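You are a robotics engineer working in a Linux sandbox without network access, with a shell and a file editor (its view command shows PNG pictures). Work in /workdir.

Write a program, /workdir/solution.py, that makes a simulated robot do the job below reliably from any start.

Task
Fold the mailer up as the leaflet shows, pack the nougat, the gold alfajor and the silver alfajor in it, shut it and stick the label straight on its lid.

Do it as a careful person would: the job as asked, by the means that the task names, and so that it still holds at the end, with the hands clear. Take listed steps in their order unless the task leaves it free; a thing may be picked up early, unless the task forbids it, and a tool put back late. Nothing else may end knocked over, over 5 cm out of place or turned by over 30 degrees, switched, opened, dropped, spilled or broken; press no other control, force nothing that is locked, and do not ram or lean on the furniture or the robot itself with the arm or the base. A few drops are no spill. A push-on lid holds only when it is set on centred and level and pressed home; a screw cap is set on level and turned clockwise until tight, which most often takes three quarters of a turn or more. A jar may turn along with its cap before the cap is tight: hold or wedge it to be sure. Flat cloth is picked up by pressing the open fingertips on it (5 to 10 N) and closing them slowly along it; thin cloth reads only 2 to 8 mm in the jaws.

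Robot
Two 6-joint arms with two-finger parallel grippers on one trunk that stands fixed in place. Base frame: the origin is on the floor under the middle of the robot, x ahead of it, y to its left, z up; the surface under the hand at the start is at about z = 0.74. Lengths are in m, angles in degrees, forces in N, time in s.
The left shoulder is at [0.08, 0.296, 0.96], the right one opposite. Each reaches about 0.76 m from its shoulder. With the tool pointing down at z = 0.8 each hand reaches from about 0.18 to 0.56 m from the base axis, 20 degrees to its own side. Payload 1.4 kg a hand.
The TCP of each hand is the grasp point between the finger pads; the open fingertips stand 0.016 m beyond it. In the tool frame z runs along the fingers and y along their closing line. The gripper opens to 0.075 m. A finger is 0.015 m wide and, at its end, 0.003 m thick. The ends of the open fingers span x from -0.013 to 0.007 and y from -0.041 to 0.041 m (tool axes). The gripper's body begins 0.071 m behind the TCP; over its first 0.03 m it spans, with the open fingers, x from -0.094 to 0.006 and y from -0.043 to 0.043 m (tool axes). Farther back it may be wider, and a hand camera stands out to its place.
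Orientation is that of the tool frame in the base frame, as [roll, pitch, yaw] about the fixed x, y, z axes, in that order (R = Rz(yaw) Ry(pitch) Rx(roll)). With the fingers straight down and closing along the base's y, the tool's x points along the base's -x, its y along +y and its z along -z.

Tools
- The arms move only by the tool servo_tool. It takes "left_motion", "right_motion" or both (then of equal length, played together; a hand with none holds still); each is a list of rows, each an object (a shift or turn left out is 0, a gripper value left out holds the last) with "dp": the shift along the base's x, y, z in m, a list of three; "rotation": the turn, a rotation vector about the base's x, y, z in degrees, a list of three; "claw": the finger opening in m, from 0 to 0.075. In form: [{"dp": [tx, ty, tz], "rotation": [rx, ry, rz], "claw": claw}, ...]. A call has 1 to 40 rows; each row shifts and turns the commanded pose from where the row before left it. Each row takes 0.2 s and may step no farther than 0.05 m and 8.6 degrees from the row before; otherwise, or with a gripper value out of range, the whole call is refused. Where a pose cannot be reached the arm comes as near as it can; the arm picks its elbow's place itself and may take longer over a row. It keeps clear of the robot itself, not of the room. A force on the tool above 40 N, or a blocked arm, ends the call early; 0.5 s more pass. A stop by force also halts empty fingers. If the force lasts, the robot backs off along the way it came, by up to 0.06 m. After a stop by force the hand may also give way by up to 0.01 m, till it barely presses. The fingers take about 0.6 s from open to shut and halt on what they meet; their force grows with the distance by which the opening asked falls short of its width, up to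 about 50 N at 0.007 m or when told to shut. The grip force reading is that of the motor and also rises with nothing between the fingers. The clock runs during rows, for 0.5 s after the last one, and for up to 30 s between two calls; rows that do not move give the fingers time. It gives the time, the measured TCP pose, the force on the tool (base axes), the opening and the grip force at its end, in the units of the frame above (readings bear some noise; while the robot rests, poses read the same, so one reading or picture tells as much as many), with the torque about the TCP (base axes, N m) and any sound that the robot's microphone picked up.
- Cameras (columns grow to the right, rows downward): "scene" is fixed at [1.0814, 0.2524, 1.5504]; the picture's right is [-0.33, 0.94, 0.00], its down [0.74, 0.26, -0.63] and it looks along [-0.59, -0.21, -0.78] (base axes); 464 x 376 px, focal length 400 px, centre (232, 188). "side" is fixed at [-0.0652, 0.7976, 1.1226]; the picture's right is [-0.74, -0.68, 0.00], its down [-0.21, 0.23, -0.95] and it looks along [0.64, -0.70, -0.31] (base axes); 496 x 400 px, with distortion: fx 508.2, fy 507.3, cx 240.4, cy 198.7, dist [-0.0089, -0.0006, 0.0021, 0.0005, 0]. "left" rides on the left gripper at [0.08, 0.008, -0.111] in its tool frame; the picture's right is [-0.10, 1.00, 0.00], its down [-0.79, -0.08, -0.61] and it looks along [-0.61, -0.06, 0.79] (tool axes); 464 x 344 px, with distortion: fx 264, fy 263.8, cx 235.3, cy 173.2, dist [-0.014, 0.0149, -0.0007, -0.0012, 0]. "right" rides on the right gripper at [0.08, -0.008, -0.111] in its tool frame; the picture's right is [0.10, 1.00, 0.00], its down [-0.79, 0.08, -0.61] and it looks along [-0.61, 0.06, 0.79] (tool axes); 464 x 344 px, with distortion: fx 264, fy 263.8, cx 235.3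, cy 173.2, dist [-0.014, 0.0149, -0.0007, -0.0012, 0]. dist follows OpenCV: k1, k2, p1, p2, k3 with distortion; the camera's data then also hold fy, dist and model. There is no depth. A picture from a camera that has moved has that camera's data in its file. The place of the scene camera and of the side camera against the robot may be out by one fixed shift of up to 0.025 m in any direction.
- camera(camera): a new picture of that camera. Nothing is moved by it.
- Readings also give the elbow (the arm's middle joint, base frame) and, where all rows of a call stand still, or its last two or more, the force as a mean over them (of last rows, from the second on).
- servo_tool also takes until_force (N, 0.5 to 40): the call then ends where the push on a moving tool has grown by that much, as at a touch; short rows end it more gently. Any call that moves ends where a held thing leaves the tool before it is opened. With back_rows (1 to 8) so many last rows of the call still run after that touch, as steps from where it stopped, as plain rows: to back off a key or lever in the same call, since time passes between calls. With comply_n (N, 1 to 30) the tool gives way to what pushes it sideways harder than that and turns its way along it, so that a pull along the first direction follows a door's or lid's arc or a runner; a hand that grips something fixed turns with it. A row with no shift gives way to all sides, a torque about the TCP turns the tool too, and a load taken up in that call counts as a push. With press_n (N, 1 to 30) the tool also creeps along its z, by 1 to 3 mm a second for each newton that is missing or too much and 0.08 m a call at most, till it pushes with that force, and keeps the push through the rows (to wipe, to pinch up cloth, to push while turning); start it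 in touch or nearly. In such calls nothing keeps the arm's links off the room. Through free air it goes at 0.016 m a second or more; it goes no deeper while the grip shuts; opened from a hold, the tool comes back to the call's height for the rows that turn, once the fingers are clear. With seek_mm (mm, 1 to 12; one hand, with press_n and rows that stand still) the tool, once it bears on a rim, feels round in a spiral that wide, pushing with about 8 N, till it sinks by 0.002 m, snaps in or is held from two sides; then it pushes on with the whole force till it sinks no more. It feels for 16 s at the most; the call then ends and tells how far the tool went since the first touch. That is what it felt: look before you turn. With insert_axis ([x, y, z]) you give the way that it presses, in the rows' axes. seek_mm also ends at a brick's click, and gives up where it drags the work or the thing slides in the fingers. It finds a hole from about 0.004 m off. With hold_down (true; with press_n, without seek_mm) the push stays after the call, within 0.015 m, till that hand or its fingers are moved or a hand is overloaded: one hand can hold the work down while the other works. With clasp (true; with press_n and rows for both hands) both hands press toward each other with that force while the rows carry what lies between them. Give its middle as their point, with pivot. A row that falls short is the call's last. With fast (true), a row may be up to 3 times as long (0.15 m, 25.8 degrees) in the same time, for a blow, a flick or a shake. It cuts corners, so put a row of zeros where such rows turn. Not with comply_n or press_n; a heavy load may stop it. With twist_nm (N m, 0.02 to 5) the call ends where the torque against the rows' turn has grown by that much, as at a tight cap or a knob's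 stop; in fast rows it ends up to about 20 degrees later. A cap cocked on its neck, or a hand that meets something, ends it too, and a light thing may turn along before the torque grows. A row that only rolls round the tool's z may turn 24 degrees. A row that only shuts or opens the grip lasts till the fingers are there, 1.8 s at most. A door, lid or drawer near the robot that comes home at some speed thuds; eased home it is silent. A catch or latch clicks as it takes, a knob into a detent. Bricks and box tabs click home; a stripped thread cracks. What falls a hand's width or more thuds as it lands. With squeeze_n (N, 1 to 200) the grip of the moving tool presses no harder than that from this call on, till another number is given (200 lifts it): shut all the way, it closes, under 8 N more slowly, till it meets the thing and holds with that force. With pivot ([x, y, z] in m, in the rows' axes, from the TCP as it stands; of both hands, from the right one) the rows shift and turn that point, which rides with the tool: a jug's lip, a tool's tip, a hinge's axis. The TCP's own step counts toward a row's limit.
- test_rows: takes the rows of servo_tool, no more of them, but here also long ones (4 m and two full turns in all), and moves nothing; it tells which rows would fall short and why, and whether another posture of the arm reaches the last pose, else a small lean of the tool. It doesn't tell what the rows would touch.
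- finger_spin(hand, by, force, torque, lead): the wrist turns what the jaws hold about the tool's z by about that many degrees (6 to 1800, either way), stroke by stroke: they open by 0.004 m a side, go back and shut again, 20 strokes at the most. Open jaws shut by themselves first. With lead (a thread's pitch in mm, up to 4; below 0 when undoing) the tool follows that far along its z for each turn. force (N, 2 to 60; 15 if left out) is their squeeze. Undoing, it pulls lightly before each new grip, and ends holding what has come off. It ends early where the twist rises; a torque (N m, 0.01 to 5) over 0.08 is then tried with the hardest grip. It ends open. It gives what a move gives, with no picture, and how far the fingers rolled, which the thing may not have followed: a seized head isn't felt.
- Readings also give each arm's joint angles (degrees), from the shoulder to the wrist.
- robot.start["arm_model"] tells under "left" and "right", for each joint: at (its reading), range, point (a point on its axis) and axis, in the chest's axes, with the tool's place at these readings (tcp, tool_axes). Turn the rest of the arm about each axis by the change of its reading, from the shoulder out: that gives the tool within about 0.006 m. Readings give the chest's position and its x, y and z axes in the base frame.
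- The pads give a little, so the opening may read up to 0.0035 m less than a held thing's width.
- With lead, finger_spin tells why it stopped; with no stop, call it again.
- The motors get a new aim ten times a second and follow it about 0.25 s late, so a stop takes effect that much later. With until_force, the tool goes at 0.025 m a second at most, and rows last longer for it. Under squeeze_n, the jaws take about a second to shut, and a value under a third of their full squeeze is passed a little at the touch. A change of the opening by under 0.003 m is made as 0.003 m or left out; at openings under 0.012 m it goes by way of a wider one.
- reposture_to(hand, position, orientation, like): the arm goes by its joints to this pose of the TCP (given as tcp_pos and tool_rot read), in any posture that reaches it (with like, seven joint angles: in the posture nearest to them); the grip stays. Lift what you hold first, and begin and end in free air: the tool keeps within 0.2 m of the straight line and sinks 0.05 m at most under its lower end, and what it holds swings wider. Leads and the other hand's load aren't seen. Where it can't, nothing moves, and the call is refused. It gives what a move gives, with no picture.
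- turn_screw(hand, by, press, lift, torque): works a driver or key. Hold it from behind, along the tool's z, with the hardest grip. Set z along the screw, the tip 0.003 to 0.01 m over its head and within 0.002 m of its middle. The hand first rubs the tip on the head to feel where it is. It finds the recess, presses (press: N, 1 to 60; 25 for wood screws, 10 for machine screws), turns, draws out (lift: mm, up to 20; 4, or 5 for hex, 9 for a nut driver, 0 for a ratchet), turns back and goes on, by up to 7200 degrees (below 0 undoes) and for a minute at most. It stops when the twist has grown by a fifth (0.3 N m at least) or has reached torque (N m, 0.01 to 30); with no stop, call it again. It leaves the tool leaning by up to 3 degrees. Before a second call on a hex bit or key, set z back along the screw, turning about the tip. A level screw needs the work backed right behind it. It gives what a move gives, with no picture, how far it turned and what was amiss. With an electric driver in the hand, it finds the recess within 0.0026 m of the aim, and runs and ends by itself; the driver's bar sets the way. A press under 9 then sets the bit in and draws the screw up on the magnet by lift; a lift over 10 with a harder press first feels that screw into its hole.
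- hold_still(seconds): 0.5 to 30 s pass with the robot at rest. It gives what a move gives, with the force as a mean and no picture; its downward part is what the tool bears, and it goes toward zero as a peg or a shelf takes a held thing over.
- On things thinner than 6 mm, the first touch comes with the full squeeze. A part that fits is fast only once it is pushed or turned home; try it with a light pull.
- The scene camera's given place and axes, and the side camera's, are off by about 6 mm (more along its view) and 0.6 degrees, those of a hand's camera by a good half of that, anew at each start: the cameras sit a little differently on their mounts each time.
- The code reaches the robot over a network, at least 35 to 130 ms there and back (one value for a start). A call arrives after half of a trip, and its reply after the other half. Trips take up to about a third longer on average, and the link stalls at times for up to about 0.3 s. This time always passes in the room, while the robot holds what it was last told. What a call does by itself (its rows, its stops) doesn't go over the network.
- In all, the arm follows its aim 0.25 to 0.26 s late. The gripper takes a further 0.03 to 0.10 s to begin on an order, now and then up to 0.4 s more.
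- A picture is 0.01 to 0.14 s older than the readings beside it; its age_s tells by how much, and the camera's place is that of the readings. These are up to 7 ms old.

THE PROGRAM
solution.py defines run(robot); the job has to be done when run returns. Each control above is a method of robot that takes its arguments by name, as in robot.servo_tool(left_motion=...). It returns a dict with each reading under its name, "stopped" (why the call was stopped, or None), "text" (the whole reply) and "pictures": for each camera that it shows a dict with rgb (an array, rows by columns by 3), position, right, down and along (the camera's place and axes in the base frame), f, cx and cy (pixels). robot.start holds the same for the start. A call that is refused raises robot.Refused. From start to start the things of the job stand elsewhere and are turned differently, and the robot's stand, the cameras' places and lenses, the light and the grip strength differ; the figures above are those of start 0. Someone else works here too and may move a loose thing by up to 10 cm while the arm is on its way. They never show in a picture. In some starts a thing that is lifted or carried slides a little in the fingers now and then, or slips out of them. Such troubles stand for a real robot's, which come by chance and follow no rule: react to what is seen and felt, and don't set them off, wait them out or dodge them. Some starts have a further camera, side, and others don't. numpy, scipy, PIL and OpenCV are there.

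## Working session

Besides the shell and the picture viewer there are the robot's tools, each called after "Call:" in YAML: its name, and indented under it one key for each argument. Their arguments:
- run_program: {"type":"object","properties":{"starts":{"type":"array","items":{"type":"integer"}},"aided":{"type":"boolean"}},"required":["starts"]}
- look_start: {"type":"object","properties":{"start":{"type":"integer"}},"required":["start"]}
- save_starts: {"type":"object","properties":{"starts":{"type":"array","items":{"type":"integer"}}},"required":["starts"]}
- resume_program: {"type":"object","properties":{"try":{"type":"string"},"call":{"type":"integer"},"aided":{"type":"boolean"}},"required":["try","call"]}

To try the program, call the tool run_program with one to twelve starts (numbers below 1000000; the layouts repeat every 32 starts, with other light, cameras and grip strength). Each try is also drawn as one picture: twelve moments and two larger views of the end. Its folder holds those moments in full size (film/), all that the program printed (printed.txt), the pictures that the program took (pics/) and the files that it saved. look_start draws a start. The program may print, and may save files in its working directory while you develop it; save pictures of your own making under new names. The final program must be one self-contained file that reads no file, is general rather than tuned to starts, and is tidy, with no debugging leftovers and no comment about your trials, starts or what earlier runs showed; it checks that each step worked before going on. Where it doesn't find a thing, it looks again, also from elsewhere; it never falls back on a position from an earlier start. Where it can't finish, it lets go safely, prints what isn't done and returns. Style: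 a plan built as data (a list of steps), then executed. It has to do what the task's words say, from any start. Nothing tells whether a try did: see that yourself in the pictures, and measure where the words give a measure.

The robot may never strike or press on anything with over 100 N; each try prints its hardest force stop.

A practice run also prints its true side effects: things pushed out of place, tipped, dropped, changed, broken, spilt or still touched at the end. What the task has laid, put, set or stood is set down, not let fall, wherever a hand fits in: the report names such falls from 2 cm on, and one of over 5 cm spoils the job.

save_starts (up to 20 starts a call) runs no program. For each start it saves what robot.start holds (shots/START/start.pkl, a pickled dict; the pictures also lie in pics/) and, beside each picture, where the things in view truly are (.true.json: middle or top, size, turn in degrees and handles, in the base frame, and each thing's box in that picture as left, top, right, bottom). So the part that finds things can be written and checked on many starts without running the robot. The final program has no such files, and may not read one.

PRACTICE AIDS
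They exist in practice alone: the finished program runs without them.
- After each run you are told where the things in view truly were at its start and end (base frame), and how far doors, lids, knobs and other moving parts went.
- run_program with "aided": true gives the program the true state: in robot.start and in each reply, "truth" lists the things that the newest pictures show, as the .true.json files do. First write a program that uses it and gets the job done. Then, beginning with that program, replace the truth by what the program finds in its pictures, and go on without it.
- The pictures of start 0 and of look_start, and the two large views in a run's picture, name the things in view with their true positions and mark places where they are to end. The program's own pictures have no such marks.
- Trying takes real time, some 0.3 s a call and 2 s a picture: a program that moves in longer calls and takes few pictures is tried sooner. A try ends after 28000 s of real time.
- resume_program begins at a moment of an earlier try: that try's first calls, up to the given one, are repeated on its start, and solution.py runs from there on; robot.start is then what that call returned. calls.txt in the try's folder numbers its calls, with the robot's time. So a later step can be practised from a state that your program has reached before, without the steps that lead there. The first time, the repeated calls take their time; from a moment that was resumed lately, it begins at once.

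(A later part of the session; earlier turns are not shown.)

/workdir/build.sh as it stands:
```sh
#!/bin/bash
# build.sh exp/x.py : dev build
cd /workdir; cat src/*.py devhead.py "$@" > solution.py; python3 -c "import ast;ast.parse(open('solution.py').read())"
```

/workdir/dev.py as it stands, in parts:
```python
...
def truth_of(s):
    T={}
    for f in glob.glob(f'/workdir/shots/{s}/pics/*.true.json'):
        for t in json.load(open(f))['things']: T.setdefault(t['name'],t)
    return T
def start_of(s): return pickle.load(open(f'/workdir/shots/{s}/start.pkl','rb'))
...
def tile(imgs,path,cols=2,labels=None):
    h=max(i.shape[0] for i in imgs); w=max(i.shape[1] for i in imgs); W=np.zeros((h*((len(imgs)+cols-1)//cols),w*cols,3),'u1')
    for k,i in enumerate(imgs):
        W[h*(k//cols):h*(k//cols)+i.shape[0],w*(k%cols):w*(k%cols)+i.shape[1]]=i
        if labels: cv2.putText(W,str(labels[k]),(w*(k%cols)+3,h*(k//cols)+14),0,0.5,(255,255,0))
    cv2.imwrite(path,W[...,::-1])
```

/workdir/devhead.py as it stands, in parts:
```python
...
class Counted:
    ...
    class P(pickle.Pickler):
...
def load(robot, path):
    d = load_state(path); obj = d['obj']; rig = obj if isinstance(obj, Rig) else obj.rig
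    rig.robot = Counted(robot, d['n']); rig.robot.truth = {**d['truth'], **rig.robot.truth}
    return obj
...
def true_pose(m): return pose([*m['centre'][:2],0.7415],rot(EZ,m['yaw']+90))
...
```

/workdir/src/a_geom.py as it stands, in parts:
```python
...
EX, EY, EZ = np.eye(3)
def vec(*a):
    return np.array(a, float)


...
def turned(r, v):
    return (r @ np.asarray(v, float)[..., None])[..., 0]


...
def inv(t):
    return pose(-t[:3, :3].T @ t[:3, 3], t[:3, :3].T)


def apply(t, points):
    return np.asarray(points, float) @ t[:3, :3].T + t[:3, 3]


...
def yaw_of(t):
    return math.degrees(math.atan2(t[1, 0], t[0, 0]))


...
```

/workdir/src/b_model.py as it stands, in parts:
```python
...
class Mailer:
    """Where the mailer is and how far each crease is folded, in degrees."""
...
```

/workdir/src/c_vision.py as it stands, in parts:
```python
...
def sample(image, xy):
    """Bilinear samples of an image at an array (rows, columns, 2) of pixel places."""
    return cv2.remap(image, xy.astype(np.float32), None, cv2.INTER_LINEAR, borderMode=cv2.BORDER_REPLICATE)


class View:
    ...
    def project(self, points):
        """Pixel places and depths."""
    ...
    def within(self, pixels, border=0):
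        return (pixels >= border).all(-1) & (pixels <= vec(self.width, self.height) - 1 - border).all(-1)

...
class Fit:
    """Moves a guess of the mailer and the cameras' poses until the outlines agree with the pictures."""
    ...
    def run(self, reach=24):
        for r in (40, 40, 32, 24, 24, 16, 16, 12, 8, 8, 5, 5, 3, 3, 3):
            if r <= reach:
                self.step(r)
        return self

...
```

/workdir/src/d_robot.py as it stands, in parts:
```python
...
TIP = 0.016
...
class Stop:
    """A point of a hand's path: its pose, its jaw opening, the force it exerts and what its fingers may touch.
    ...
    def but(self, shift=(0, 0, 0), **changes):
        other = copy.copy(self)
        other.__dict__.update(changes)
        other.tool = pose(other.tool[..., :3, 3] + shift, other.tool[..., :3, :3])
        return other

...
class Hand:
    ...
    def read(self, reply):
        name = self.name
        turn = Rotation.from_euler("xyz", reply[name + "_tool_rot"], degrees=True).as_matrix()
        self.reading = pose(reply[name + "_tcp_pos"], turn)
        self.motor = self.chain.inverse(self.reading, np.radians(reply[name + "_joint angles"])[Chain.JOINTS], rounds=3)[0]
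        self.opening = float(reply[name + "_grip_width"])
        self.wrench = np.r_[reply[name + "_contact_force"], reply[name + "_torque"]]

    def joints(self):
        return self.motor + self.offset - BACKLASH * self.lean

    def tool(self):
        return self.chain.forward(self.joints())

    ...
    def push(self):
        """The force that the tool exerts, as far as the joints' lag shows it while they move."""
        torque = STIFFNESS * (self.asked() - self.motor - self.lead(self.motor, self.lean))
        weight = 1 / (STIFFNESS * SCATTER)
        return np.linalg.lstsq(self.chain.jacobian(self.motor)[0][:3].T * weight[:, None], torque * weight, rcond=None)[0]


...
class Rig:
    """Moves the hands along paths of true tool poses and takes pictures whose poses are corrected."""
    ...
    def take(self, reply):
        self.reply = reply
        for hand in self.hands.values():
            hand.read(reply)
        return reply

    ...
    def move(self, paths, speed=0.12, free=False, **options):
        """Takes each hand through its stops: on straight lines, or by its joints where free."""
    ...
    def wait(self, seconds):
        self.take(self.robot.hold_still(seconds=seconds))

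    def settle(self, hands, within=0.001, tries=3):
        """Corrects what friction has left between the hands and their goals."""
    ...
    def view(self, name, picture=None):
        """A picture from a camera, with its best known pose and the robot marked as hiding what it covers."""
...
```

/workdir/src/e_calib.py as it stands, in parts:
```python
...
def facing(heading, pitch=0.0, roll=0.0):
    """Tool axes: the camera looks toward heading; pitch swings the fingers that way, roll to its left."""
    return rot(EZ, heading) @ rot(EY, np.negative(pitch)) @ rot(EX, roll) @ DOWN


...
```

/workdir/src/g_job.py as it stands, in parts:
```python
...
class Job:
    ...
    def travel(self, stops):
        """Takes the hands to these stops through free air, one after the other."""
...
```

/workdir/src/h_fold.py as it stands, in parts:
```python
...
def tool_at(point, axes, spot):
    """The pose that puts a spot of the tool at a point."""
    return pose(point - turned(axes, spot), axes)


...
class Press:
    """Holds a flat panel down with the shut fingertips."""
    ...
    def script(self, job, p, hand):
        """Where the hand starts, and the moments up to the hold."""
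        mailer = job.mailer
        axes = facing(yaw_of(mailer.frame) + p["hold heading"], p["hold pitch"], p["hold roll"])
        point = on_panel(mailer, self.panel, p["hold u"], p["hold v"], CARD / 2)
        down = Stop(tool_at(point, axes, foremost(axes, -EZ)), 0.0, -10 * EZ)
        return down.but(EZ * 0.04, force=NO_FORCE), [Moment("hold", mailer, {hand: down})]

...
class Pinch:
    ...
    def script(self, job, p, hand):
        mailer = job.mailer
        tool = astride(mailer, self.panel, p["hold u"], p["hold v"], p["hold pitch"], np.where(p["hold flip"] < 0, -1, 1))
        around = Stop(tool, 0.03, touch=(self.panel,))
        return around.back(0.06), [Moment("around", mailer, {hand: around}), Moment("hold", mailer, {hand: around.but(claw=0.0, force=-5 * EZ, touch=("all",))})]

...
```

Call:
run_program:
  starts: [14,0]
  aided: true

```text
start 14: the program ran to its end; ended at 85 s after 41 calls; force stops 0; side effects: none; picture: runs/019_start14/film.png
truly, at the start (base frame, m): mailer middle [0.456, 0.097, 0.741], turned -85.0 degrees; nougat middle [0.643, 0.29, 0.748], turned -30.0 degrees; mailer inside top [0.46, 0.097, 0.743], turned -85.0 degrees; gold alfajor middle [0.465, -0.243, 0.749], turned -52.0 degrees; silver alfajor middle [0.514, -0.333, 0.749], turned 104.0 degrees; label middle [0.549, -0.16, 0.815], turned -93.0 degrees; mailer front wall middle [0.366, 0.089, 0.741], turned to -0.0 degrees (shut 90.0, open 0.0); mailer left front ear middle [0.358, 0.193, 0.741], turned to -0.0 degrees (shut 90.0, open 0.0); mailer right inner wall middle [0.473, -0.102, 0.741], turned to 0.0 degrees (shut 90.0, open 0.0); mailer left outer wall middle [0.445, 0.216, 0.741], turned to -0.0 degrees (shut 90.0, open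 0.0); mailer right front ear middle [0.376, -0.015, 0.741], turned to -0.0 degrees (shut 90.0, open 0.0); mailer right wall top middle [0.469, -0.063, 0.741], turned to 0.0 degrees (shut 90.0, open 0.0); mailer left wall top middle [0.442, 0.256, 0.741], turned to 0.0 degrees (shut 90.0, open 0.0); mailer right outer wall middle [0.466, -0.023, 0.741], turned to -0.0 degrees (shut 90.0, open 0.0); mailer left inner wall middle [0.439, 0.295, 0.741], turned to 0.0 degrees (shut 90.0, open 0.0); label feeder middle [0.59, -0.163, 0.777], turned -93.0 degrees
truly, at the end (base frame, m): mailer middle [0.456, 0.097, 0.741], turned -85.0 degrees; nougat middle [0.643, 0.29, 0.748], turned -30.0 degrees; mailer inside top [0.46, 0.097, 0.743], turned -85.0 degrees; gold alfajor middle [0.465, -0.243, 0.749], turned -52.0 degrees; silver alfajor middle [0.514, -0.333, 0.749], turned 104.0 degrees; label middle [0.549, -0.16, 0.815], turned -93.0 degrees; mailer left outer wall middle [0.445, 0.216, 0.742], turned to 0.0 degrees (shut 90.0, open 0.0); mailer left back ear middle [0.535, 0.208, 0.742], turned to 0.0 degrees (shut 90.0, open 0.0); mailer back wall middle [0.546, 0.104, 0.742], turned to 0.0 degrees (shut 90.0, open 0.0); mailer left wall top middle [0.442, 0.256, 0.742], turned to -0.0 degrees (shut 90.0, open 0.0); mailer right front ear middle [0.376, -0.015, 0.742], turned to -0.0 degrees (shut 90.0, open 0.0); mailer left front ear middle [0.358, 0.193, 0.742], turned to 0.0 degrees (shut 90.0, open 0.0); mailer front wall middle [0.366, 0.089, 0.742], turned to 0.0 degrees (shut 90.0, open 0.0); mailer right outer wall middle [0.466, -0.023, 0.742], turned to 0.0 degrees (shut 90.0, open 0.0); mailer left inner wall middle [0.439, 0.295, 0.742], turned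 to -0.0 degrees (shut 90.0, open 0.0); mailer right wall top middle [0.469, -0.063, 0.742], turned to -0.0 degrees (shut 90.0, open 0.0)
truly, parts that move: mailer front wall turns from 90 (shut) to 0 (open) degrees: -0 at the start, -0 to -0 on the way, 0 at the end; mailer left front ear turns from 90 (shut) to 0 (open) degrees: -0 at the start, -0 to -0 on the way, 0 at the end; mailer right inner wall turns from 90 (shut) to 0 (open) degrees: 0 at the start, 0 to 0 on the way, 0 at the end; mailer left outer wall turns from 90 (shut) to 0 (open) degrees: -0 at the start, -0 to -0 on the way, 0 at the end; mailer right front ear turns from 90 (shut) to 0 (open) degrees: -0 at the start, -0 to -0 on the way, -0 at the end; mailer right wall top turns from 90 (shut) to 0 (open) degrees: 0 at the start, 0 to 0 on the way, -0 at the end; mailer left wall top turns from 90 (shut) to 0 (open) degrees: 0 at the start, 0 to 0 on the way, -0 at the end; mailer right outer wall turns from 90 (shut) to 0 (open) degrees: -0 at the start, -0 to -0 on the way, 0 at the end
left [(253, 267)]
left [(260, 280)]
left [(250, 272)]
left [(242, 261)]
left [(159, 183)]
right [(257, 268)]
right [(189, 217)]
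right [(213, 242)]
right [(236, 253)]
right [(136, 177)]
calibration 0.89 [-2.  -0.9  1.6  1.3 -1.9 -1.8] [ 0.4 -0.2  1.  -0.7 -1.8  3.4] [-0.0032  0.006   0.0001  0.0196]
scene [(201, 233)]
side [(289, 372)]
== saved 0 call 25 sim 47 real 52
PLAN CreaseFront front ['right', 'left'] cost 0.18 worst 0.08 1 heading=91.1 pitch=18.5 roll=-21 turn=1.13 end pitch=25.6 end roll=-9.65 along=-0.0466 hold u=0.0186 hold v=0.0518 hold heading=-33.8 hold pitch=7.41 hold roll=-19.8 call 25
  look [(257, 265), (163, 205), (127, 139)] err -0.9 -0.8 -0.2
  beside  r off[-3 -5 18] F[ 8.  4.6 -15.3]  M[0.456, 0.097, 0.741] 5
  lift    r off[-4 1 5] F[ 2.9 0.2 -2.3]  M[0.456, 0.097, 0.741] 5
  sweep   r off[0 1 1] F[ 0.  0.1 -0. ]  M[0.456, 0.097, 0.741] 5
  back    r off[-2 1 -1] F[ 0.3 -0.1 0.3]  M[0.456, 0.097, 0.741] 5
  look [(258, 267), (168, 212), (148, 154)] err -0.2 -0.6 -0.1
== saved 1 call 41 sim 85 real 103
PLAN CreaseUpright left front ear ['left', 'right'] cost 239.05 worst 3.83 1 heading=19.5 pitch=-7.62 roll=-20 turn=-59.1 end pitch=42.4 end roll=-7.32 out=0.0354 hold u=-0.1 hold v=-0.0365 hold pitch=-13.8 hold flip=-0.872 call 41
  key behind ['left'] [(0.0, 0), (2.47, 43), (3.83, 0), (0.0, 0)] ['r:trunk', 'l:table']
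UNFINISHED the hands cannot get at it

start 0: the program ran to its end; ended at 211 s after 105 calls; force stops 0; side effects: none; picture: runs/019_start0/film.png
truly, at the start (base frame, m): mailer middle [0.406, 0.216, 0.741], turned -84.0 degrees; nougat middle [0.714, 0.411, 0.748], turned 0.0 degrees; mailer inside top [0.41, 0.217, 0.743], turned -84.0 degrees; gold alfajor middle [0.444, -0.077, 0.749], turned -172.0 degrees; silver alfajor middle [0.501, -0.228, 0.749], turned -175.0 degrees; label middle [0.529, -0.093, 0.815], turned -94.0 degrees; mailer right inner wall middle [0.426, 0.018, 0.741], turned to 0.0 degrees (shut 90.0, open 0.0); mailer front wall middle [0.316, 0.207, 0.741], turned to -0.0 degrees (shut 90.0, open 0.0); mailer right wall top middle [0.422, 0.057, 0.741], turned to 0.0 degrees (shut 90.0, open 0.0); mailer left front ear middle [0.307, 0.311, 0.741], turned to -0.0 degrees (shut 90.0, open 0.0); mailer right front ear middle [0.327, 0.104, 0.741], turned to -0.0 degrees (shut 90.0, open 0.0); mailer right outer wall middle [0.418, 0.097, 0.741], turned to -0.0 degrees (shut 90.0, open 0.0); mailer left outer wall middle [0.394, 0.336, 0.741], turned to -0.0 degrees (shut 90.0, open 0.0); label feeder middle [0.569, -0.095, 0.777], turned -94.0 degrees; mailer left wall top middle [0.39, 0.375, 0.741], turned to 0.0 degrees (shut 90.0, open 0.0); mailer left inner wall middle [0.386, 0.414, 0.741], turned to 0.0 degrees (shut 90.0, open 0.0)
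truly, at the end (base frame, m): mailer middle [0.449, 0.227, 0.742], turned -64.0 degrees; nougat middle [0.717, 0.425, 0.748], turned -14.0 degrees; mailer inside top [0.453, 0.229, 0.743], turned -64.0 degrees; gold alfajor middle [0.444, -0.077, 0.749], turned -172.0 degrees; silver alfajor middle [0.501, -0.228, 0.749], turned -175.0 degrees; label middle [0.529, -0.093, 0.815], turned -94.0 degrees; mailer left back ear middle [0.483, 0.36, 0.742], turned to 0.1 degrees (shut 90.0, open 0.0); mailer left outer wall middle [0.396, 0.335, 0.742], turned to -0.0 degrees (shut 90.0, open 0.0); mailer front wall middle [0.369, 0.187, 0.746], turned to 7.3 degrees (shut 90.0, open 0.0); mailer left wall top middle [0.378, 0.37, 0.741], turned to 0.0 degrees (shut 90.0, open 0.0); mailer right front ear middle [0.416, 0.094, 0.746], turned to -0.0 degrees (shut 90.0, open 0.0); mailer left inner wall middle [0.361, 0.405, 0.741], turned to 0.0 degrees (shut 90.0, open 0.0); mailer back wall middle [0.53, 0.267, 0.742], turned to 0.0 degrees (shut 90.0, open 0.0); mailer left front ear middle [0.323, 0.281, 0.746], turned to 0.0 degrees (shut 90.0, open 0.0); mailer left lid wing middle [0.565, 0.395, 0.742], turned to 0.0 degrees (shut 90.0, open 0.0); mailer right outer wall middle [0.503, 0.12, 0.742], turned to 0.0 degrees (shut 90.0, open 0.0)
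truly, parts that move: mailer right inner wall turns from 90 (shut) to 0 (open) degrees: 0 at the start, 0 to 0 on the way, 0 at the end; mailer front wall turns from 90 (shut) to 0 (open) degrees: -0 at the start, -0 to 11.9 on the way, 7.3 at the end; mailer right wall top turns from 90 (shut) to 0 (open) degrees: 0 at the start, 0 to 0 on the way, -0 at the end; mailer left front ear turns from 90 (shut) to 0 (open) degrees: -0 at the start, -0 to -0 on the way, 0 at the end; mailer right front ear turns from 90 (shut) to 0 (open) degrees: -0 at the start, -0 to -0 on the way, -0 at the end; mailer right outer wall turns from 90 (shut) to 0 (open) degrees: -0 at the start, -0 to -0 on the way, 0 at the end; mailer left outer wall turns from 90 (shut) to 0 (open) degrees: -0 at the start, -0 to -0 on the way, -0 at the end; mailer left wall top turns from 90 (shut) to 0 (open) degrees: 0 at the start, 0 to 0 on the way, 0 at the end
[ -8 -10 -11] F[-0.2 0.6 -3.9] f7 M[0.449, 0.227, 0.741] 26
   [52 servo_tool] left hand out of reach, approached as far as the arm can: row 4 (row 4: the arm would meet the robot's body; short by 0.007 m and 0.0 degrees)
cut short None ["left hand out of reach, approached as far as the arm can: row 4 (row 4: the arm would meet the robot's body; short by 0.007 m and 0.0 degrees)"]
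  behind  l off[1 0 0] F[-3.  3.5 5.1] f7 M[0.449, 0.227, 0.741] 26
  sweep   l off[ 0 -2 -2] F[-0.2 0.9 1.7] f7 M[0.449, 0.227, 0.741] 26
  back    l off[-2 0 -1] F[-0.1 0.1 -0.4] f7 M[0.449, 0.227, 0.741] 26
  look [(36, 421), (24, 305), (19, 187)] err -48.1 -8.0 -15.1 f 91/7 Lfe 83/0
== saved 2 call 62 sim 124 real 160
PLAN CreaseUpright right front ear ['right', 'left'] cost 0.06 worst 0.00 1 heading=-3.14 pitch=20.2 roll=16.2 turn=-3.38 end pitch=16.5 end roll=18.4 out=0.0359 hold u=-0.103 hold v=0.0505 hold pitch=26.8 hold flip=0.61 call 62
  look [(36, 423), (7, 203), (32, 311)] err -45.4 -9.5 -12.7 f 90/7 Lfe 82/0
  around  l off[-1 0 0] F[ 0.1 0.3 -0.5] f7 M[0.449, 0.227, 0.741] 26
  hold    l off[-7 3 -7] F[-0.3 0.5 -0.3] f7 M[0.449, 0.227, 0.741] 26
  behind  r off[ 0 0 -1] F[0.2 0. 0.4] f7 M[0.449, 0.227, 0.741] 26
  sweep   r off[0 1 0] F[-0.2 -0.4 -0.2] f7 M[0.449, 0.227, 0.741] 26
  back    r off[ 0 0 -1] F[-0. -0.2 0.4] f7 M[0.449, 0.227, 0.741] 26
  look [(31, 429), (6, 182), (17, 333)] err -50.1 -5.7 -13.7 f 89/7 Lfe 83/0 Rfe 84/-0
== saved 3 call 81 sim 161 real 201
PLAN CreaseFlat left back ear ['left', 'right'] cost 0.29 worst 0.37 1 heading=2.14 pitch=3.89 roll=-41.8 turn=-11.2 end pitch=6.59 end roll=-8.11 along=0.0787 hold u=-0.102 hold v=-0.0452 hold pitch=20.5 hold flip=-0.528 call 81
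  look [(31, 368), (12, 187), (19, 173)] err -54.4 4.9 -15.3 f 90/7 Lfe 83/0 Rfe 84/-0
  around  r off[-2 -4 -1] F[0.3 0.7 0.2] f7 M[0.449, 0.227, 0.741] 26
  hold    r off[-16 -19 -41] F[0.4 0.3 3.7] f7 M[0.449, 0.227, 0.741] 26
  tilt    r off[ -6 -6 -12] F[-0.2 -0.2 0.4] l off[-1 0 -1] F[-0.5 -0.1 -0.3] f7 M[0.449, 0.227, 0.741] 26
  under   l off[-2 -1 -3] F[-0.1 0.4 0.6] f7 M[0.449, 0.227, 0.742] 26
  level   r off[ -6 -8 -25] F[0.6 0.5 2.9] l off[ 0 0 -3] F[0.1 0.5 0.7] f7 M[0.449, 0.227, 0.742] 26
  sweep   l off[-1 -1 -1] F[-0.1 0.4 -0.2] f7 M[0.449, 0.227, 0.742] 26
  back    l off[-1 -1 -3] F[-0.  0.3 1.2] f7 M[0.449, 0.227, 0.742] 26
  look [(32, 377), (6, 189), (28, 175)] err -57.8 9.9 -16.8 f 88/7 Lfe 83/0 Lbe 1/0 Rfe 84/-0
== saved 4 call 105 sim 211 real 258
```

```bash
cd /workdir && sed -n 13,26p runs/019_start0/printed.txt | cut -c1-220; ls runs/019_start14/pics | grep png | tail -8; python3 mont.py /tmp/m.png 3 1 runs/019_start14/pics/*_right.png 2>&1 | tail -1; cat mont.py
```

```text
side [(385, 420)]
== saved 0 call 25 sim 46 real 55
PLAN CreaseFront front ['right', 'left'] cost 0.14 worst 0.11 1 heading=87.8 pitch=13.2 roll=-25.1 turn=8.57 end pitch=31 end roll=-17.5 along=-0.0421 hold u=0.0245 hold v=0.0595 hold heading=-9.85 hold pitch=6.57 hold r
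  look [(367, 386), (162, 176), (118, 141)] err 0.4 0.1 0.2
  beside  r off[0 0 0] F[-0.1 -0.1 -0. ]  M[0.406, 0.216, 0.741] 6
  lift    r off[-14  0 -13] F[ 1.5 -0.6 2.6] f8 M[0.407, 0.216, 0.741] 6
  sweep   r off[-56 -41 -31] F[ 7.9 6.6 -3.6] f12 M[0.451, 0.228, 0.741] 26
  back    r off[-2 3 -2] F[-0.1 -0.9 1.1] f7 M[0.451, 0.229, 0.741] 26
  look [(26, 383), (5, 199), (15, 203)] err -48.3 -6.2 -18.2 f 90/7
== saved 1 call 41 sim 84 real 116
PLAN CreaseUpright left front ear ['left', 'right'] cost 0.06 worst 0.06 1 heading=20.6 pitch=18.9 roll=-41.9 turn=-13.4 end pitch=14.6 end roll=-12.2 out=0.0353 hold u=-0.103 hold v=-0.0504 hold pitch=30.3 hold flip=-0.
  look [(22, 424), (46, 320), (22, 309)] err -48.6 -5.3 -15.4 f 91/7
  around  r off[ 1 -2 -1] F[-0.2 0.2 -0. ] f7 M[0.449, 0.227, 0.741] 26
  hold    r off[ -8 -10 -11] F[-0.2 0.6 -3.9] f7 M[0.449, 0.227, 0.741] 26
031_scene.png
032_side.png
037_scene.png
038_left.png
039_right.png
052_scene.png
053_left.png
054_right.png
import sys
from PIL import Image, ImageDraw
# mont.py out cols scale files...
out,cols,s=sys.argv[1],int(sys.argv[2]),float(sys.argv[3]); fs=sys.argv[4:]
ims=[Image.open(f).convert('RGB') for f in fs]
ims=[i.rotate(180) if f.endswith(('_left.png','_right.png')) else i for i,f in zip(ims,fs)]
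w=int(max(i.width for i in ims)*s); h=int(max(i.height for i in ims)*s)
W=Image.new('RGB',(w*cols,h*((len(ims)+cols-1)//cols)))
for k,i in enumerate(ims):
    j=i.resize((int(i.width*s),int(i.height*s)),Image.BICUBIC); ImageDraw.Draw(j).text((3,3),fs[k].split('/')[-1],fill=(255,255,0))
    W.paste(j,(w*(k%cols),h*(k//cols)))
W.save(out)
```

View /workdir/runs/019_start14/film.png

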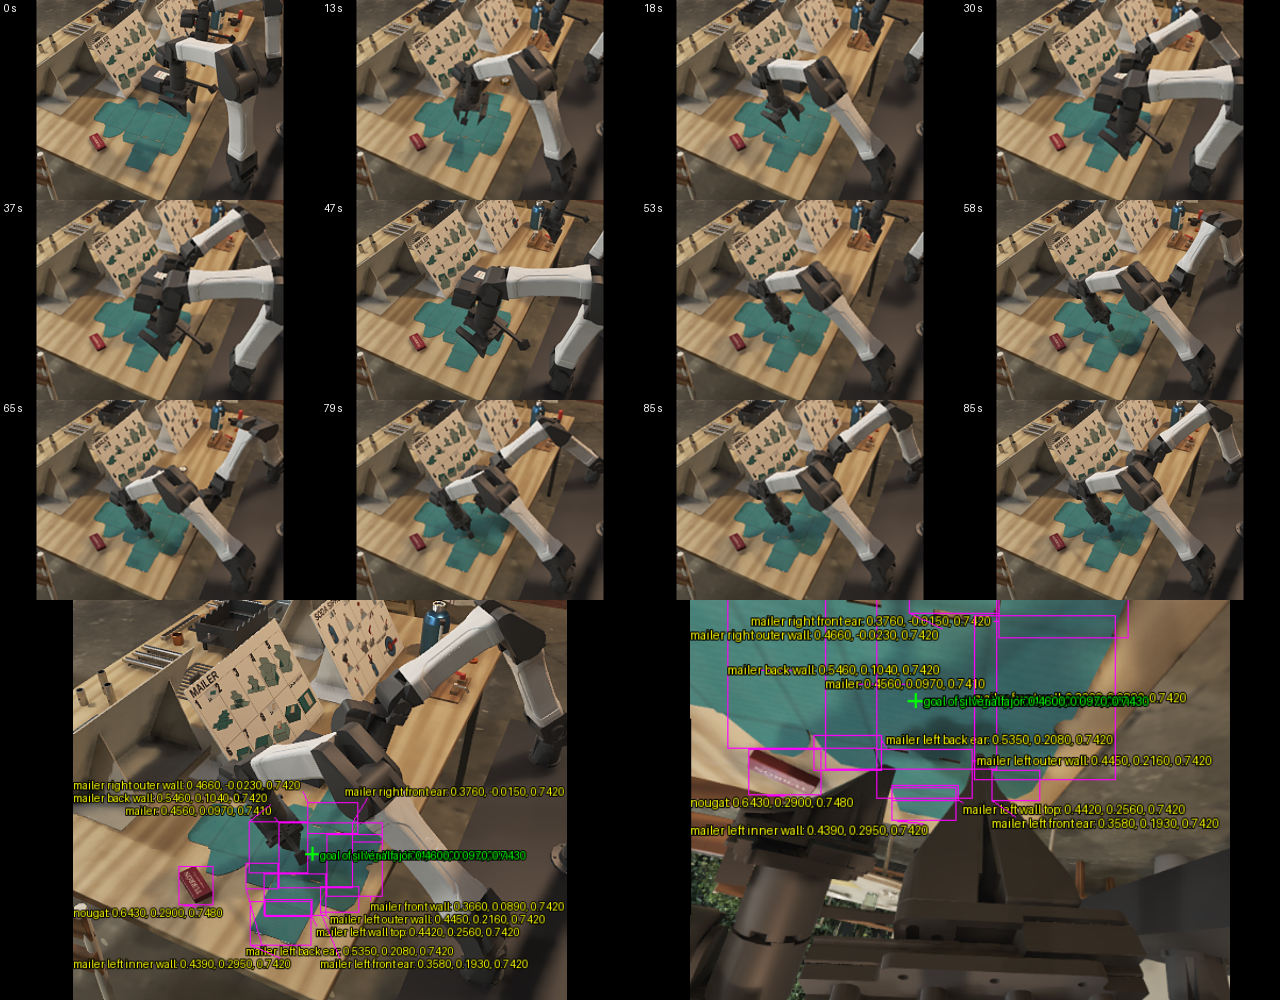

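```bash
cd /workdir && cat > exp/edge.py <<'E'
exec(open('/workdir/dev.py').read())
imgs=[];labs=[]
for s in range(32):
    st=start_of(s); T=truth_of(s); F=true_pose(T['mailer'])
    class R: start=st
    rig=Rig(R()); v=rig.view('scene',st['pictures']['scene']); Fit([v],Mailer(F)).run(40)
    xs=F[0,3]+np.arange(0.02,-0.22,-0.002); ys=F[1,3]+np.arange(0.3,-0.3,-0.002)
    G=np.stack(list(np.meshgrid(xs,ys,indexing='ij'))+[np.full((len(xs),len(ys)),0.74)],-1)
    px=v.project(G.reshape(-1,3))[0].reshape(len(xs),len(ys),2); im=sample(v.rgb,px); ok=(sample(v.hidden,px)==0)&v.within(px)&(sample(v.teal,px)<0.4)
    d=np.linalg.norm(np.log(im[4:]+10)-np.log(im[:-4]+10),axis=2)*(ok[4:]&ok[:-4]); sc=np.minimum(d,0.6).sum(1)
    k=sc.argmax()+2; print(s,'x %.3f yaw %.0f edge %.3f'%(F[0,3],yaw_of(F),F[0,3]-xs[k]),end=' | ')
    im=im.astype('u1').copy(); im[k,::6]=(255,0,0); imgs.append(im); labs.append(s)
tile(imgs,'/tmp/m.png',4,labs)
E
python3 exp/edge.py
```

```text
0 x 0.406 yaw 6 edge 0.112 | 1 x 0.401 yaw 14 edge 0.112 | 2 x 0.444 yaw -7 edge 0.104 | 3 x 0.443 yaw -13 edge 0.100 | 4 x 0.343 yaw -2 edge 0.162 | 5 x 0.375 yaw 6 edge 0.132 | 6 x 0.369 yaw 13 edge 0.126 | 7 x 0.474 yaw 6 edge 0.180 | 8 x 0.458 yaw 20 edge 0.166 | 9 x 0.460 yaw 8 edge 0.166 | 10 x 0.446 yaw -18 edge 0.202 | 11 x 0.356 yaw 13 edge 0.146 | 12 x 0.449 yaw 7 edge 0.206 | 13 x 0.411 yaw 8 edge 0.118 | 14 x 0.456 yaw 5 edge 0.162 | 15 x 0.405 yaw 6 edge 0.116 | 16 x 0.420 yaw 17 edge 0.130 | 17 x 0.387 yaw -16 edge 0.148 | 18 x 0.421 yaw -3 edge 0.130 | 19 x 0.289 yaw 11 edge 0.180 | 20 x 0.447 yaw 8 edge 0.106 | 21 x 0.389 yaw 9 edge 0.148 | 22 x 0.374 yaw -8 edge 0.132 | 23 x 0.327 yaw -3 edge 0.134 | 24 x 0.422 yaw 22 edge 0.178 | 25 x 0.445 yaw -13 edge 0.152 | 26 x 0.378 yaw 2 edge 0.136 | 27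 x 0.429 yaw -10 edge 0.138 | 28 x 0.431 yaw 5 edge 0.190 | 29 x 0.374 yaw 14 edge 0.130 | 30 x 0.463 yaw 28 edge 0.124 | 31 x 0.434 yaw 33 edge 0.142 | 
```

View /tmp/m.png

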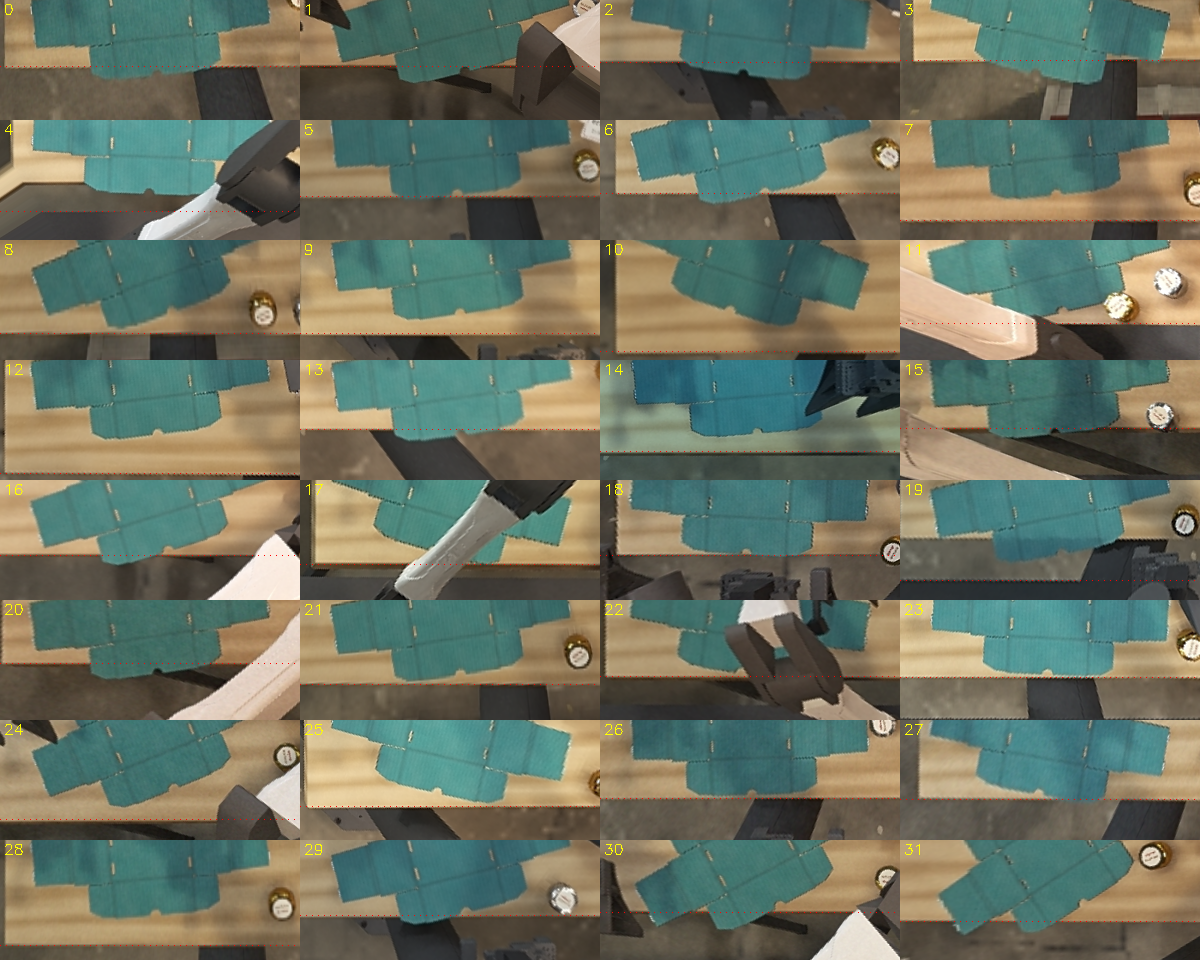

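```bash
cd /workdir && cat > exp/p7.py <<'E'
def run(robot):
    job=load(robot,'/workdir/runs/019_start14/state_0.pkl'); rig=job.rig; L,R=rig.left,rig.right
    H=Press("base",0,0); ready,hs=H.script(job,{"hold u":0.024,"hold v":0.01,"hold heading":-45,"hold pitch":25,"hold roll":-15},L)
    job.travel({L:ready}); H.take(job,hs,L); hold=hs[-1].stops[L].but(force=vec(0,0,-14))
    def wall(): return rig.robot.fresh['mailer front wall']['now']
    first=True
    for name,pitch,roll,N,claw in (('A',20,-9,3.5,0),('A',20,-9,3.5,0),('B',20,-9,6,0),('C',20,-16,4,0),('D',20,-25,4,0),('P',20,0,4,0.02),('P',20,5,4,0.02),('E',20,-9,2,0)):
        m=rig.robot.fresh['mailer']; F=job.to_mine@true_pose(m); yaw=yaw_of(F); P=lambda u,v,w=0: apply(F,(u,v,w)); U,V=F[:3,0],F[:3,1]
        ax=facing(yaw+90,pitch,roll); v=-0.035
        sgn=np.sign(turned(ax,(0,1,0))@U); at=vec(0.007,sgn*0.003,TIP)
        if claw: at=vec(0.007,sgn*(claw/2+0.003),TIP); ax=facing(yaw+90,pitch,-9+roll*3)
        loc=lambda: apply(inv(F),apply(R.tool(),at))
        st=lambda u,z,f=(0,0,0): Stop(tool_at(P(u,v,z),ax,at),claw,f)
        if claw: continue
        out=name
        def log(tag): return ' | %s u%.1f v%.1f z%.1f w%.1f %s'%(tag,(loc()[0]+0.1264)*1e3,(loc()[1]-v)*1e3,loc()[2]*1e3,wall()*math.pi/180*72.4,(R.push()@F[:3,:3]).round(1))
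        if first: job.travel({R:st(-0.137,0.04)}); first=False; print(np.degrees(R.joints()).round())
        rig.move({R:st(-0.137,0.02),L:hold},0.1); rig.move({R:st(-0.137,0.006)},0.06); rig.settle([R],0.001,2)
        rig.move({R:st(-0.137,-0.004)},0.015); z=loc()[2]; out+=log('touch')
        rig.move({R:st(-0.1264+0.008,z)},0.015); out+=log('in')
        z=loc()[2]
        rig.move({R:st(-0.1264,z,U*N),L:hold.but(force=hold.force-U*N*0.5)},0.015); out+=log('F')+'\n   '
        for dz in (0.004,0.008,0.012):
            rig.move({R:st(-0.054-math.sqrt(0.0724**2-dz**2),z+dz,U*N)},0.015); out+=log('')
            if loc()[0]+0.1264>0.015: break
        print(out)
        rig.move({R:st(loc()[0]-0.01,loc()[2]),L:hold},0.05); rig.move({R:st(-0.14,0.03)},0.05)
        if wall()>0.5:
            rig.move({R:[st(-0.11,0.03),st(-0.11,0.0,-3*EZ)]},0.05); rig.wait(3); rig.move({R:st(-0.11,0.03)},0.05); print('   reset',wall())
E
./build.sh exp/p7.py
```

```text
(no output)
```

Call:
resume_program:
  try: "019_start14"
  call: 25
  aided: true

```text
start 14: the program ran to its end; ended at 185 s after 83 calls; force stops 0; side effects: sb box is still touched; picture: runs/020_start14/film.png
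truly, at the start (base frame, m): mailer middle [0.456, 0.097, 0.741], turned -85.0 degrees; nougat middle [0.643, 0.29, 0.748], turned -30.0 degrees; mailer inside top [0.46, 0.097, 0.743], turned -85.0 degrees; gold alfajor middle [0.465, -0.243, 0.749], turned -52.0 degrees; silver alfajor middle [0.514, -0.333, 0.749], turned 104.0 degrees; label middle [0.549, -0.16, 0.815], turned -93.0 degrees; mailer front wall middle [0.366, 0.089, 0.741], turned to -0.0 degrees (shut 90.0, open 0.0); mailer left front ear middle [0.358, 0.193, 0.741], turned to -0.0 degrees (shut 90.0, open 0.0); mailer right inner wall middle [0.473, -0.102, 0.741], turned to 0.0 degrees (shut 90.0, open 0.0); mailer left outer wall middle [0.445, 0.216, 0.741], turned to -0.0 degrees (shut 90.0, open 0.0); mailer right front ear middle [0.376, -0.015, 0.741], turned to -0.0 degrees (shut 90.0, open 0.0); mailer right wall top middle [0.469, -0.063, 0.741], turned to 0.0 degrees (shut 90.0, open 0.0); mailer left wall top middle [0.442, 0.256, 0.741], turned to 0.0 degrees (shut 90.0, open 0.0); mailer right outer wall middle [0.466, -0.023, 0.741], turned to -0.0 degrees (shut 90.0, open 0.0); mailer left inner wall middle [0.439, 0.295, 0.741], turned to 0.0 degrees (shut 90.0, open 0.0); label feeder middle [0.59, -0.163, 0.777], turned -93.0 degrees
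truly, at the end (base frame, m): mailer middle [0.458, 0.097, 0.741], turned -84.0 degrees; nougat middle [0.643, 0.29, 0.748], turned -30.0 degrees; mailer inside top [0.462, 0.098, 0.743], turned -84.0 degrees; gold alfajor middle [0.465, -0.243, 0.749], turned -52.0 degrees; silver alfajor middle [0.514, -0.333, 0.749], turned 104.0 degrees; label middle [0.549, -0.16, 0.815], turned -93.0 degrees; mailer back wall middle [0.548, 0.107, 0.741], turned to 0.0 degrees (shut 90.0, open 0.0); mailer front wall middle [0.369, 0.087, 0.741], turned to 0.0 degrees (shut 90.0, open 0.0); mailer right front ear middle [0.381, -0.016, 0.742], turned to 0.0 degrees (shut 90.0, open 0.0); mailer left outer wall middle [0.445, 0.216, 0.742], turned to 0.0 degrees (shut 90.0, open 0.0); mailer left back ear middle [0.536, 0.21, 0.742], turned to 0.0 degrees (shut 90.0, open 0.0); mailer right back ear middle [0.558, 0.004, 0.742], turned to 0.0 degrees (shut 90.0, open 0.0); mailer right outer wall middle [0.471, -0.022, 0.741], turned to 0.0 degrees (shut 90.0, open 0.0); mailer left front ear middle [0.358, 0.191, 0.742], turned to 0.0 degrees (shut 90.0, open 0.0); mailer left wall top middle [0.441, 0.256, 0.742], turned to -0.0 degrees (shut 90.0, open 0.0); mailer lid middle [0.637, 0.117, 0.741], turned to -0.0 degrees (shut 90.0, open 0.0)
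truly, parts that move: mailer front wall turns from 90 (shut) to 0 (open) degrees: -0 at the start, -0 to 1.7 on the way, 0 at the end; mailer left front ear turns from 90 (shut) to 0 (open) degrees: -0 at the start, -0 to -0 on the way, 0 at the end; mailer right inner wall turns from 90 (shut) to 0 (open) degrees: 0 at the start, 0 to 0 on the way, 0 at the end; mailer left outer wall turns from 90 (shut) to 0 (open) degrees: -0 at the start, -0 to -0 on the way, 0 at the end; mailer right front ear turns from 90 (shut) to 0 (open) degrees: -0 at the start, -0 to -0 on the way, 0 at the end; mailer right wall top turns from 90 (shut) to 0 (open) degrees: 0 at the start, 0 to 0 on the way, 0 at the end; mailer left wall top turns from 90 (shut) to 0 (open) degrees: 0 at the start, 0 to 0 on the way, -0 at the end; mailer right outer wall turns from 90 (shut) to 0 (open) degrees: -0 at the start, -0 to 0.1 on the way, 0 at the end
[ 56.  35. 102.  22.  83. -37.]
A | touch u-12.3 v-1.3 z1.5 w-0.0 [ 1.5  1.1 -3.8] | in u-0.0 v1.2 z1.5 w-0.0 [ 1.6 -0.1 -1.2] | F u2.2 v-1.0 z2.0 w0.1 [3.3 0.  0.3]
    |  u2.9 v-0.0 z4.3 w2.1 [ 2.7 -0.4  1.1] |  u12.0 v7.6 z20.3 w1.0 [ 3.4  0.5 -2.2] |  u12.4 v7.7 z23.1 w1.0 [ 2.9  0.  -1.9]
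   reset -0.0
A | touch u-12.2 v0.3 z1.8 w-0.0 [ 1.5  0.9 -3.6] | in u-0.1 v1.9 z1.6 w-0.0 [ 1.8  0.2 -0.8] | F u1.9 v-0.7 z2.1 w0.1 [ 3.3  0.2 -0.1]
    |  u2.8 v-0.0 z4.5 w2.0 [ 2.7 -0.2  0.9] |  u12.0 v8.6 z20.6 w1.1 [ 3.4  0.4 -2.2] |  u12.9 v8.4 z21.1 w1.1 [ 2.5 -0.2 -0.6]
   reset -0.0
B | touch u-12.1 v-0.9 z1.7 w-0.0 [ 1.4  1.1 -3.8] | in u0.7 v1.8 z1.6 w-0.0 [ 1.3  0.1 -1. ] | F u5.4 v-1.0 z3.0 w0.6 [5.3 0.2 0.1]
    |  u18.5 v2.8 z15.0 w0.5 [ 3.8  0.6 -1.9]
C | touch u-9.6 v0.9 z2.5 w0.5 [ 1.6  1.1 -3.5] | in u0.8 v2.3 z2.5 w-0.0 [ 1.9  0.3 -1.7] | F u3.1 v-0.5 z3.5 w0.3 [ 3.7  0.2 -0.1]
    |  u3.9 v0.1 z5.7 w1.9 [ 2.8 -0.2  1.1] |  u15.7 v11.3 z23.4 w1.6 [ 2.9 -0.2 -1.5]
   reset -0.0
D | touch u-10.3 v0.7 z3.8 w0.0 [ 2.7  1.3 -4.7] | in u1.0 v2.7 z3.8 w-0.0 [ 2.6  0.4 -2.2] | F u2.6 v0.7 z4.6 w0.5 [ 3.3 -0.3  0.8]
    |  u8.0 v-1.6 z12.6 w1.4 [ 3.2  0.8 -1.5] |  u18.6 v8.2 z26.3 w1.4 [ 2.3  0.5 -1.9]
   reset -0.0
E | touch u-12.8 v0.4 z1.7 w0.0 [ 1.5  0.8 -3.8] | in u1.0 v2.4 z1.2 w-0.0 [ 1.4 -0.1 -0.6] | F u1.6 v0.5 z1.7 w0.0 [ 1.8 -0.2  0.2]
    |  u7.2 v1.9 z9.5 w0.0 [ 1.5  0.5 -1. ] |  u12.7 v6.6 z15.1 w0.0 [ 0.5 -0.  -0. ] |  u14.0 v8.0 z20.0 w0.0 [ 0.4 -0.3 -0.3]
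```

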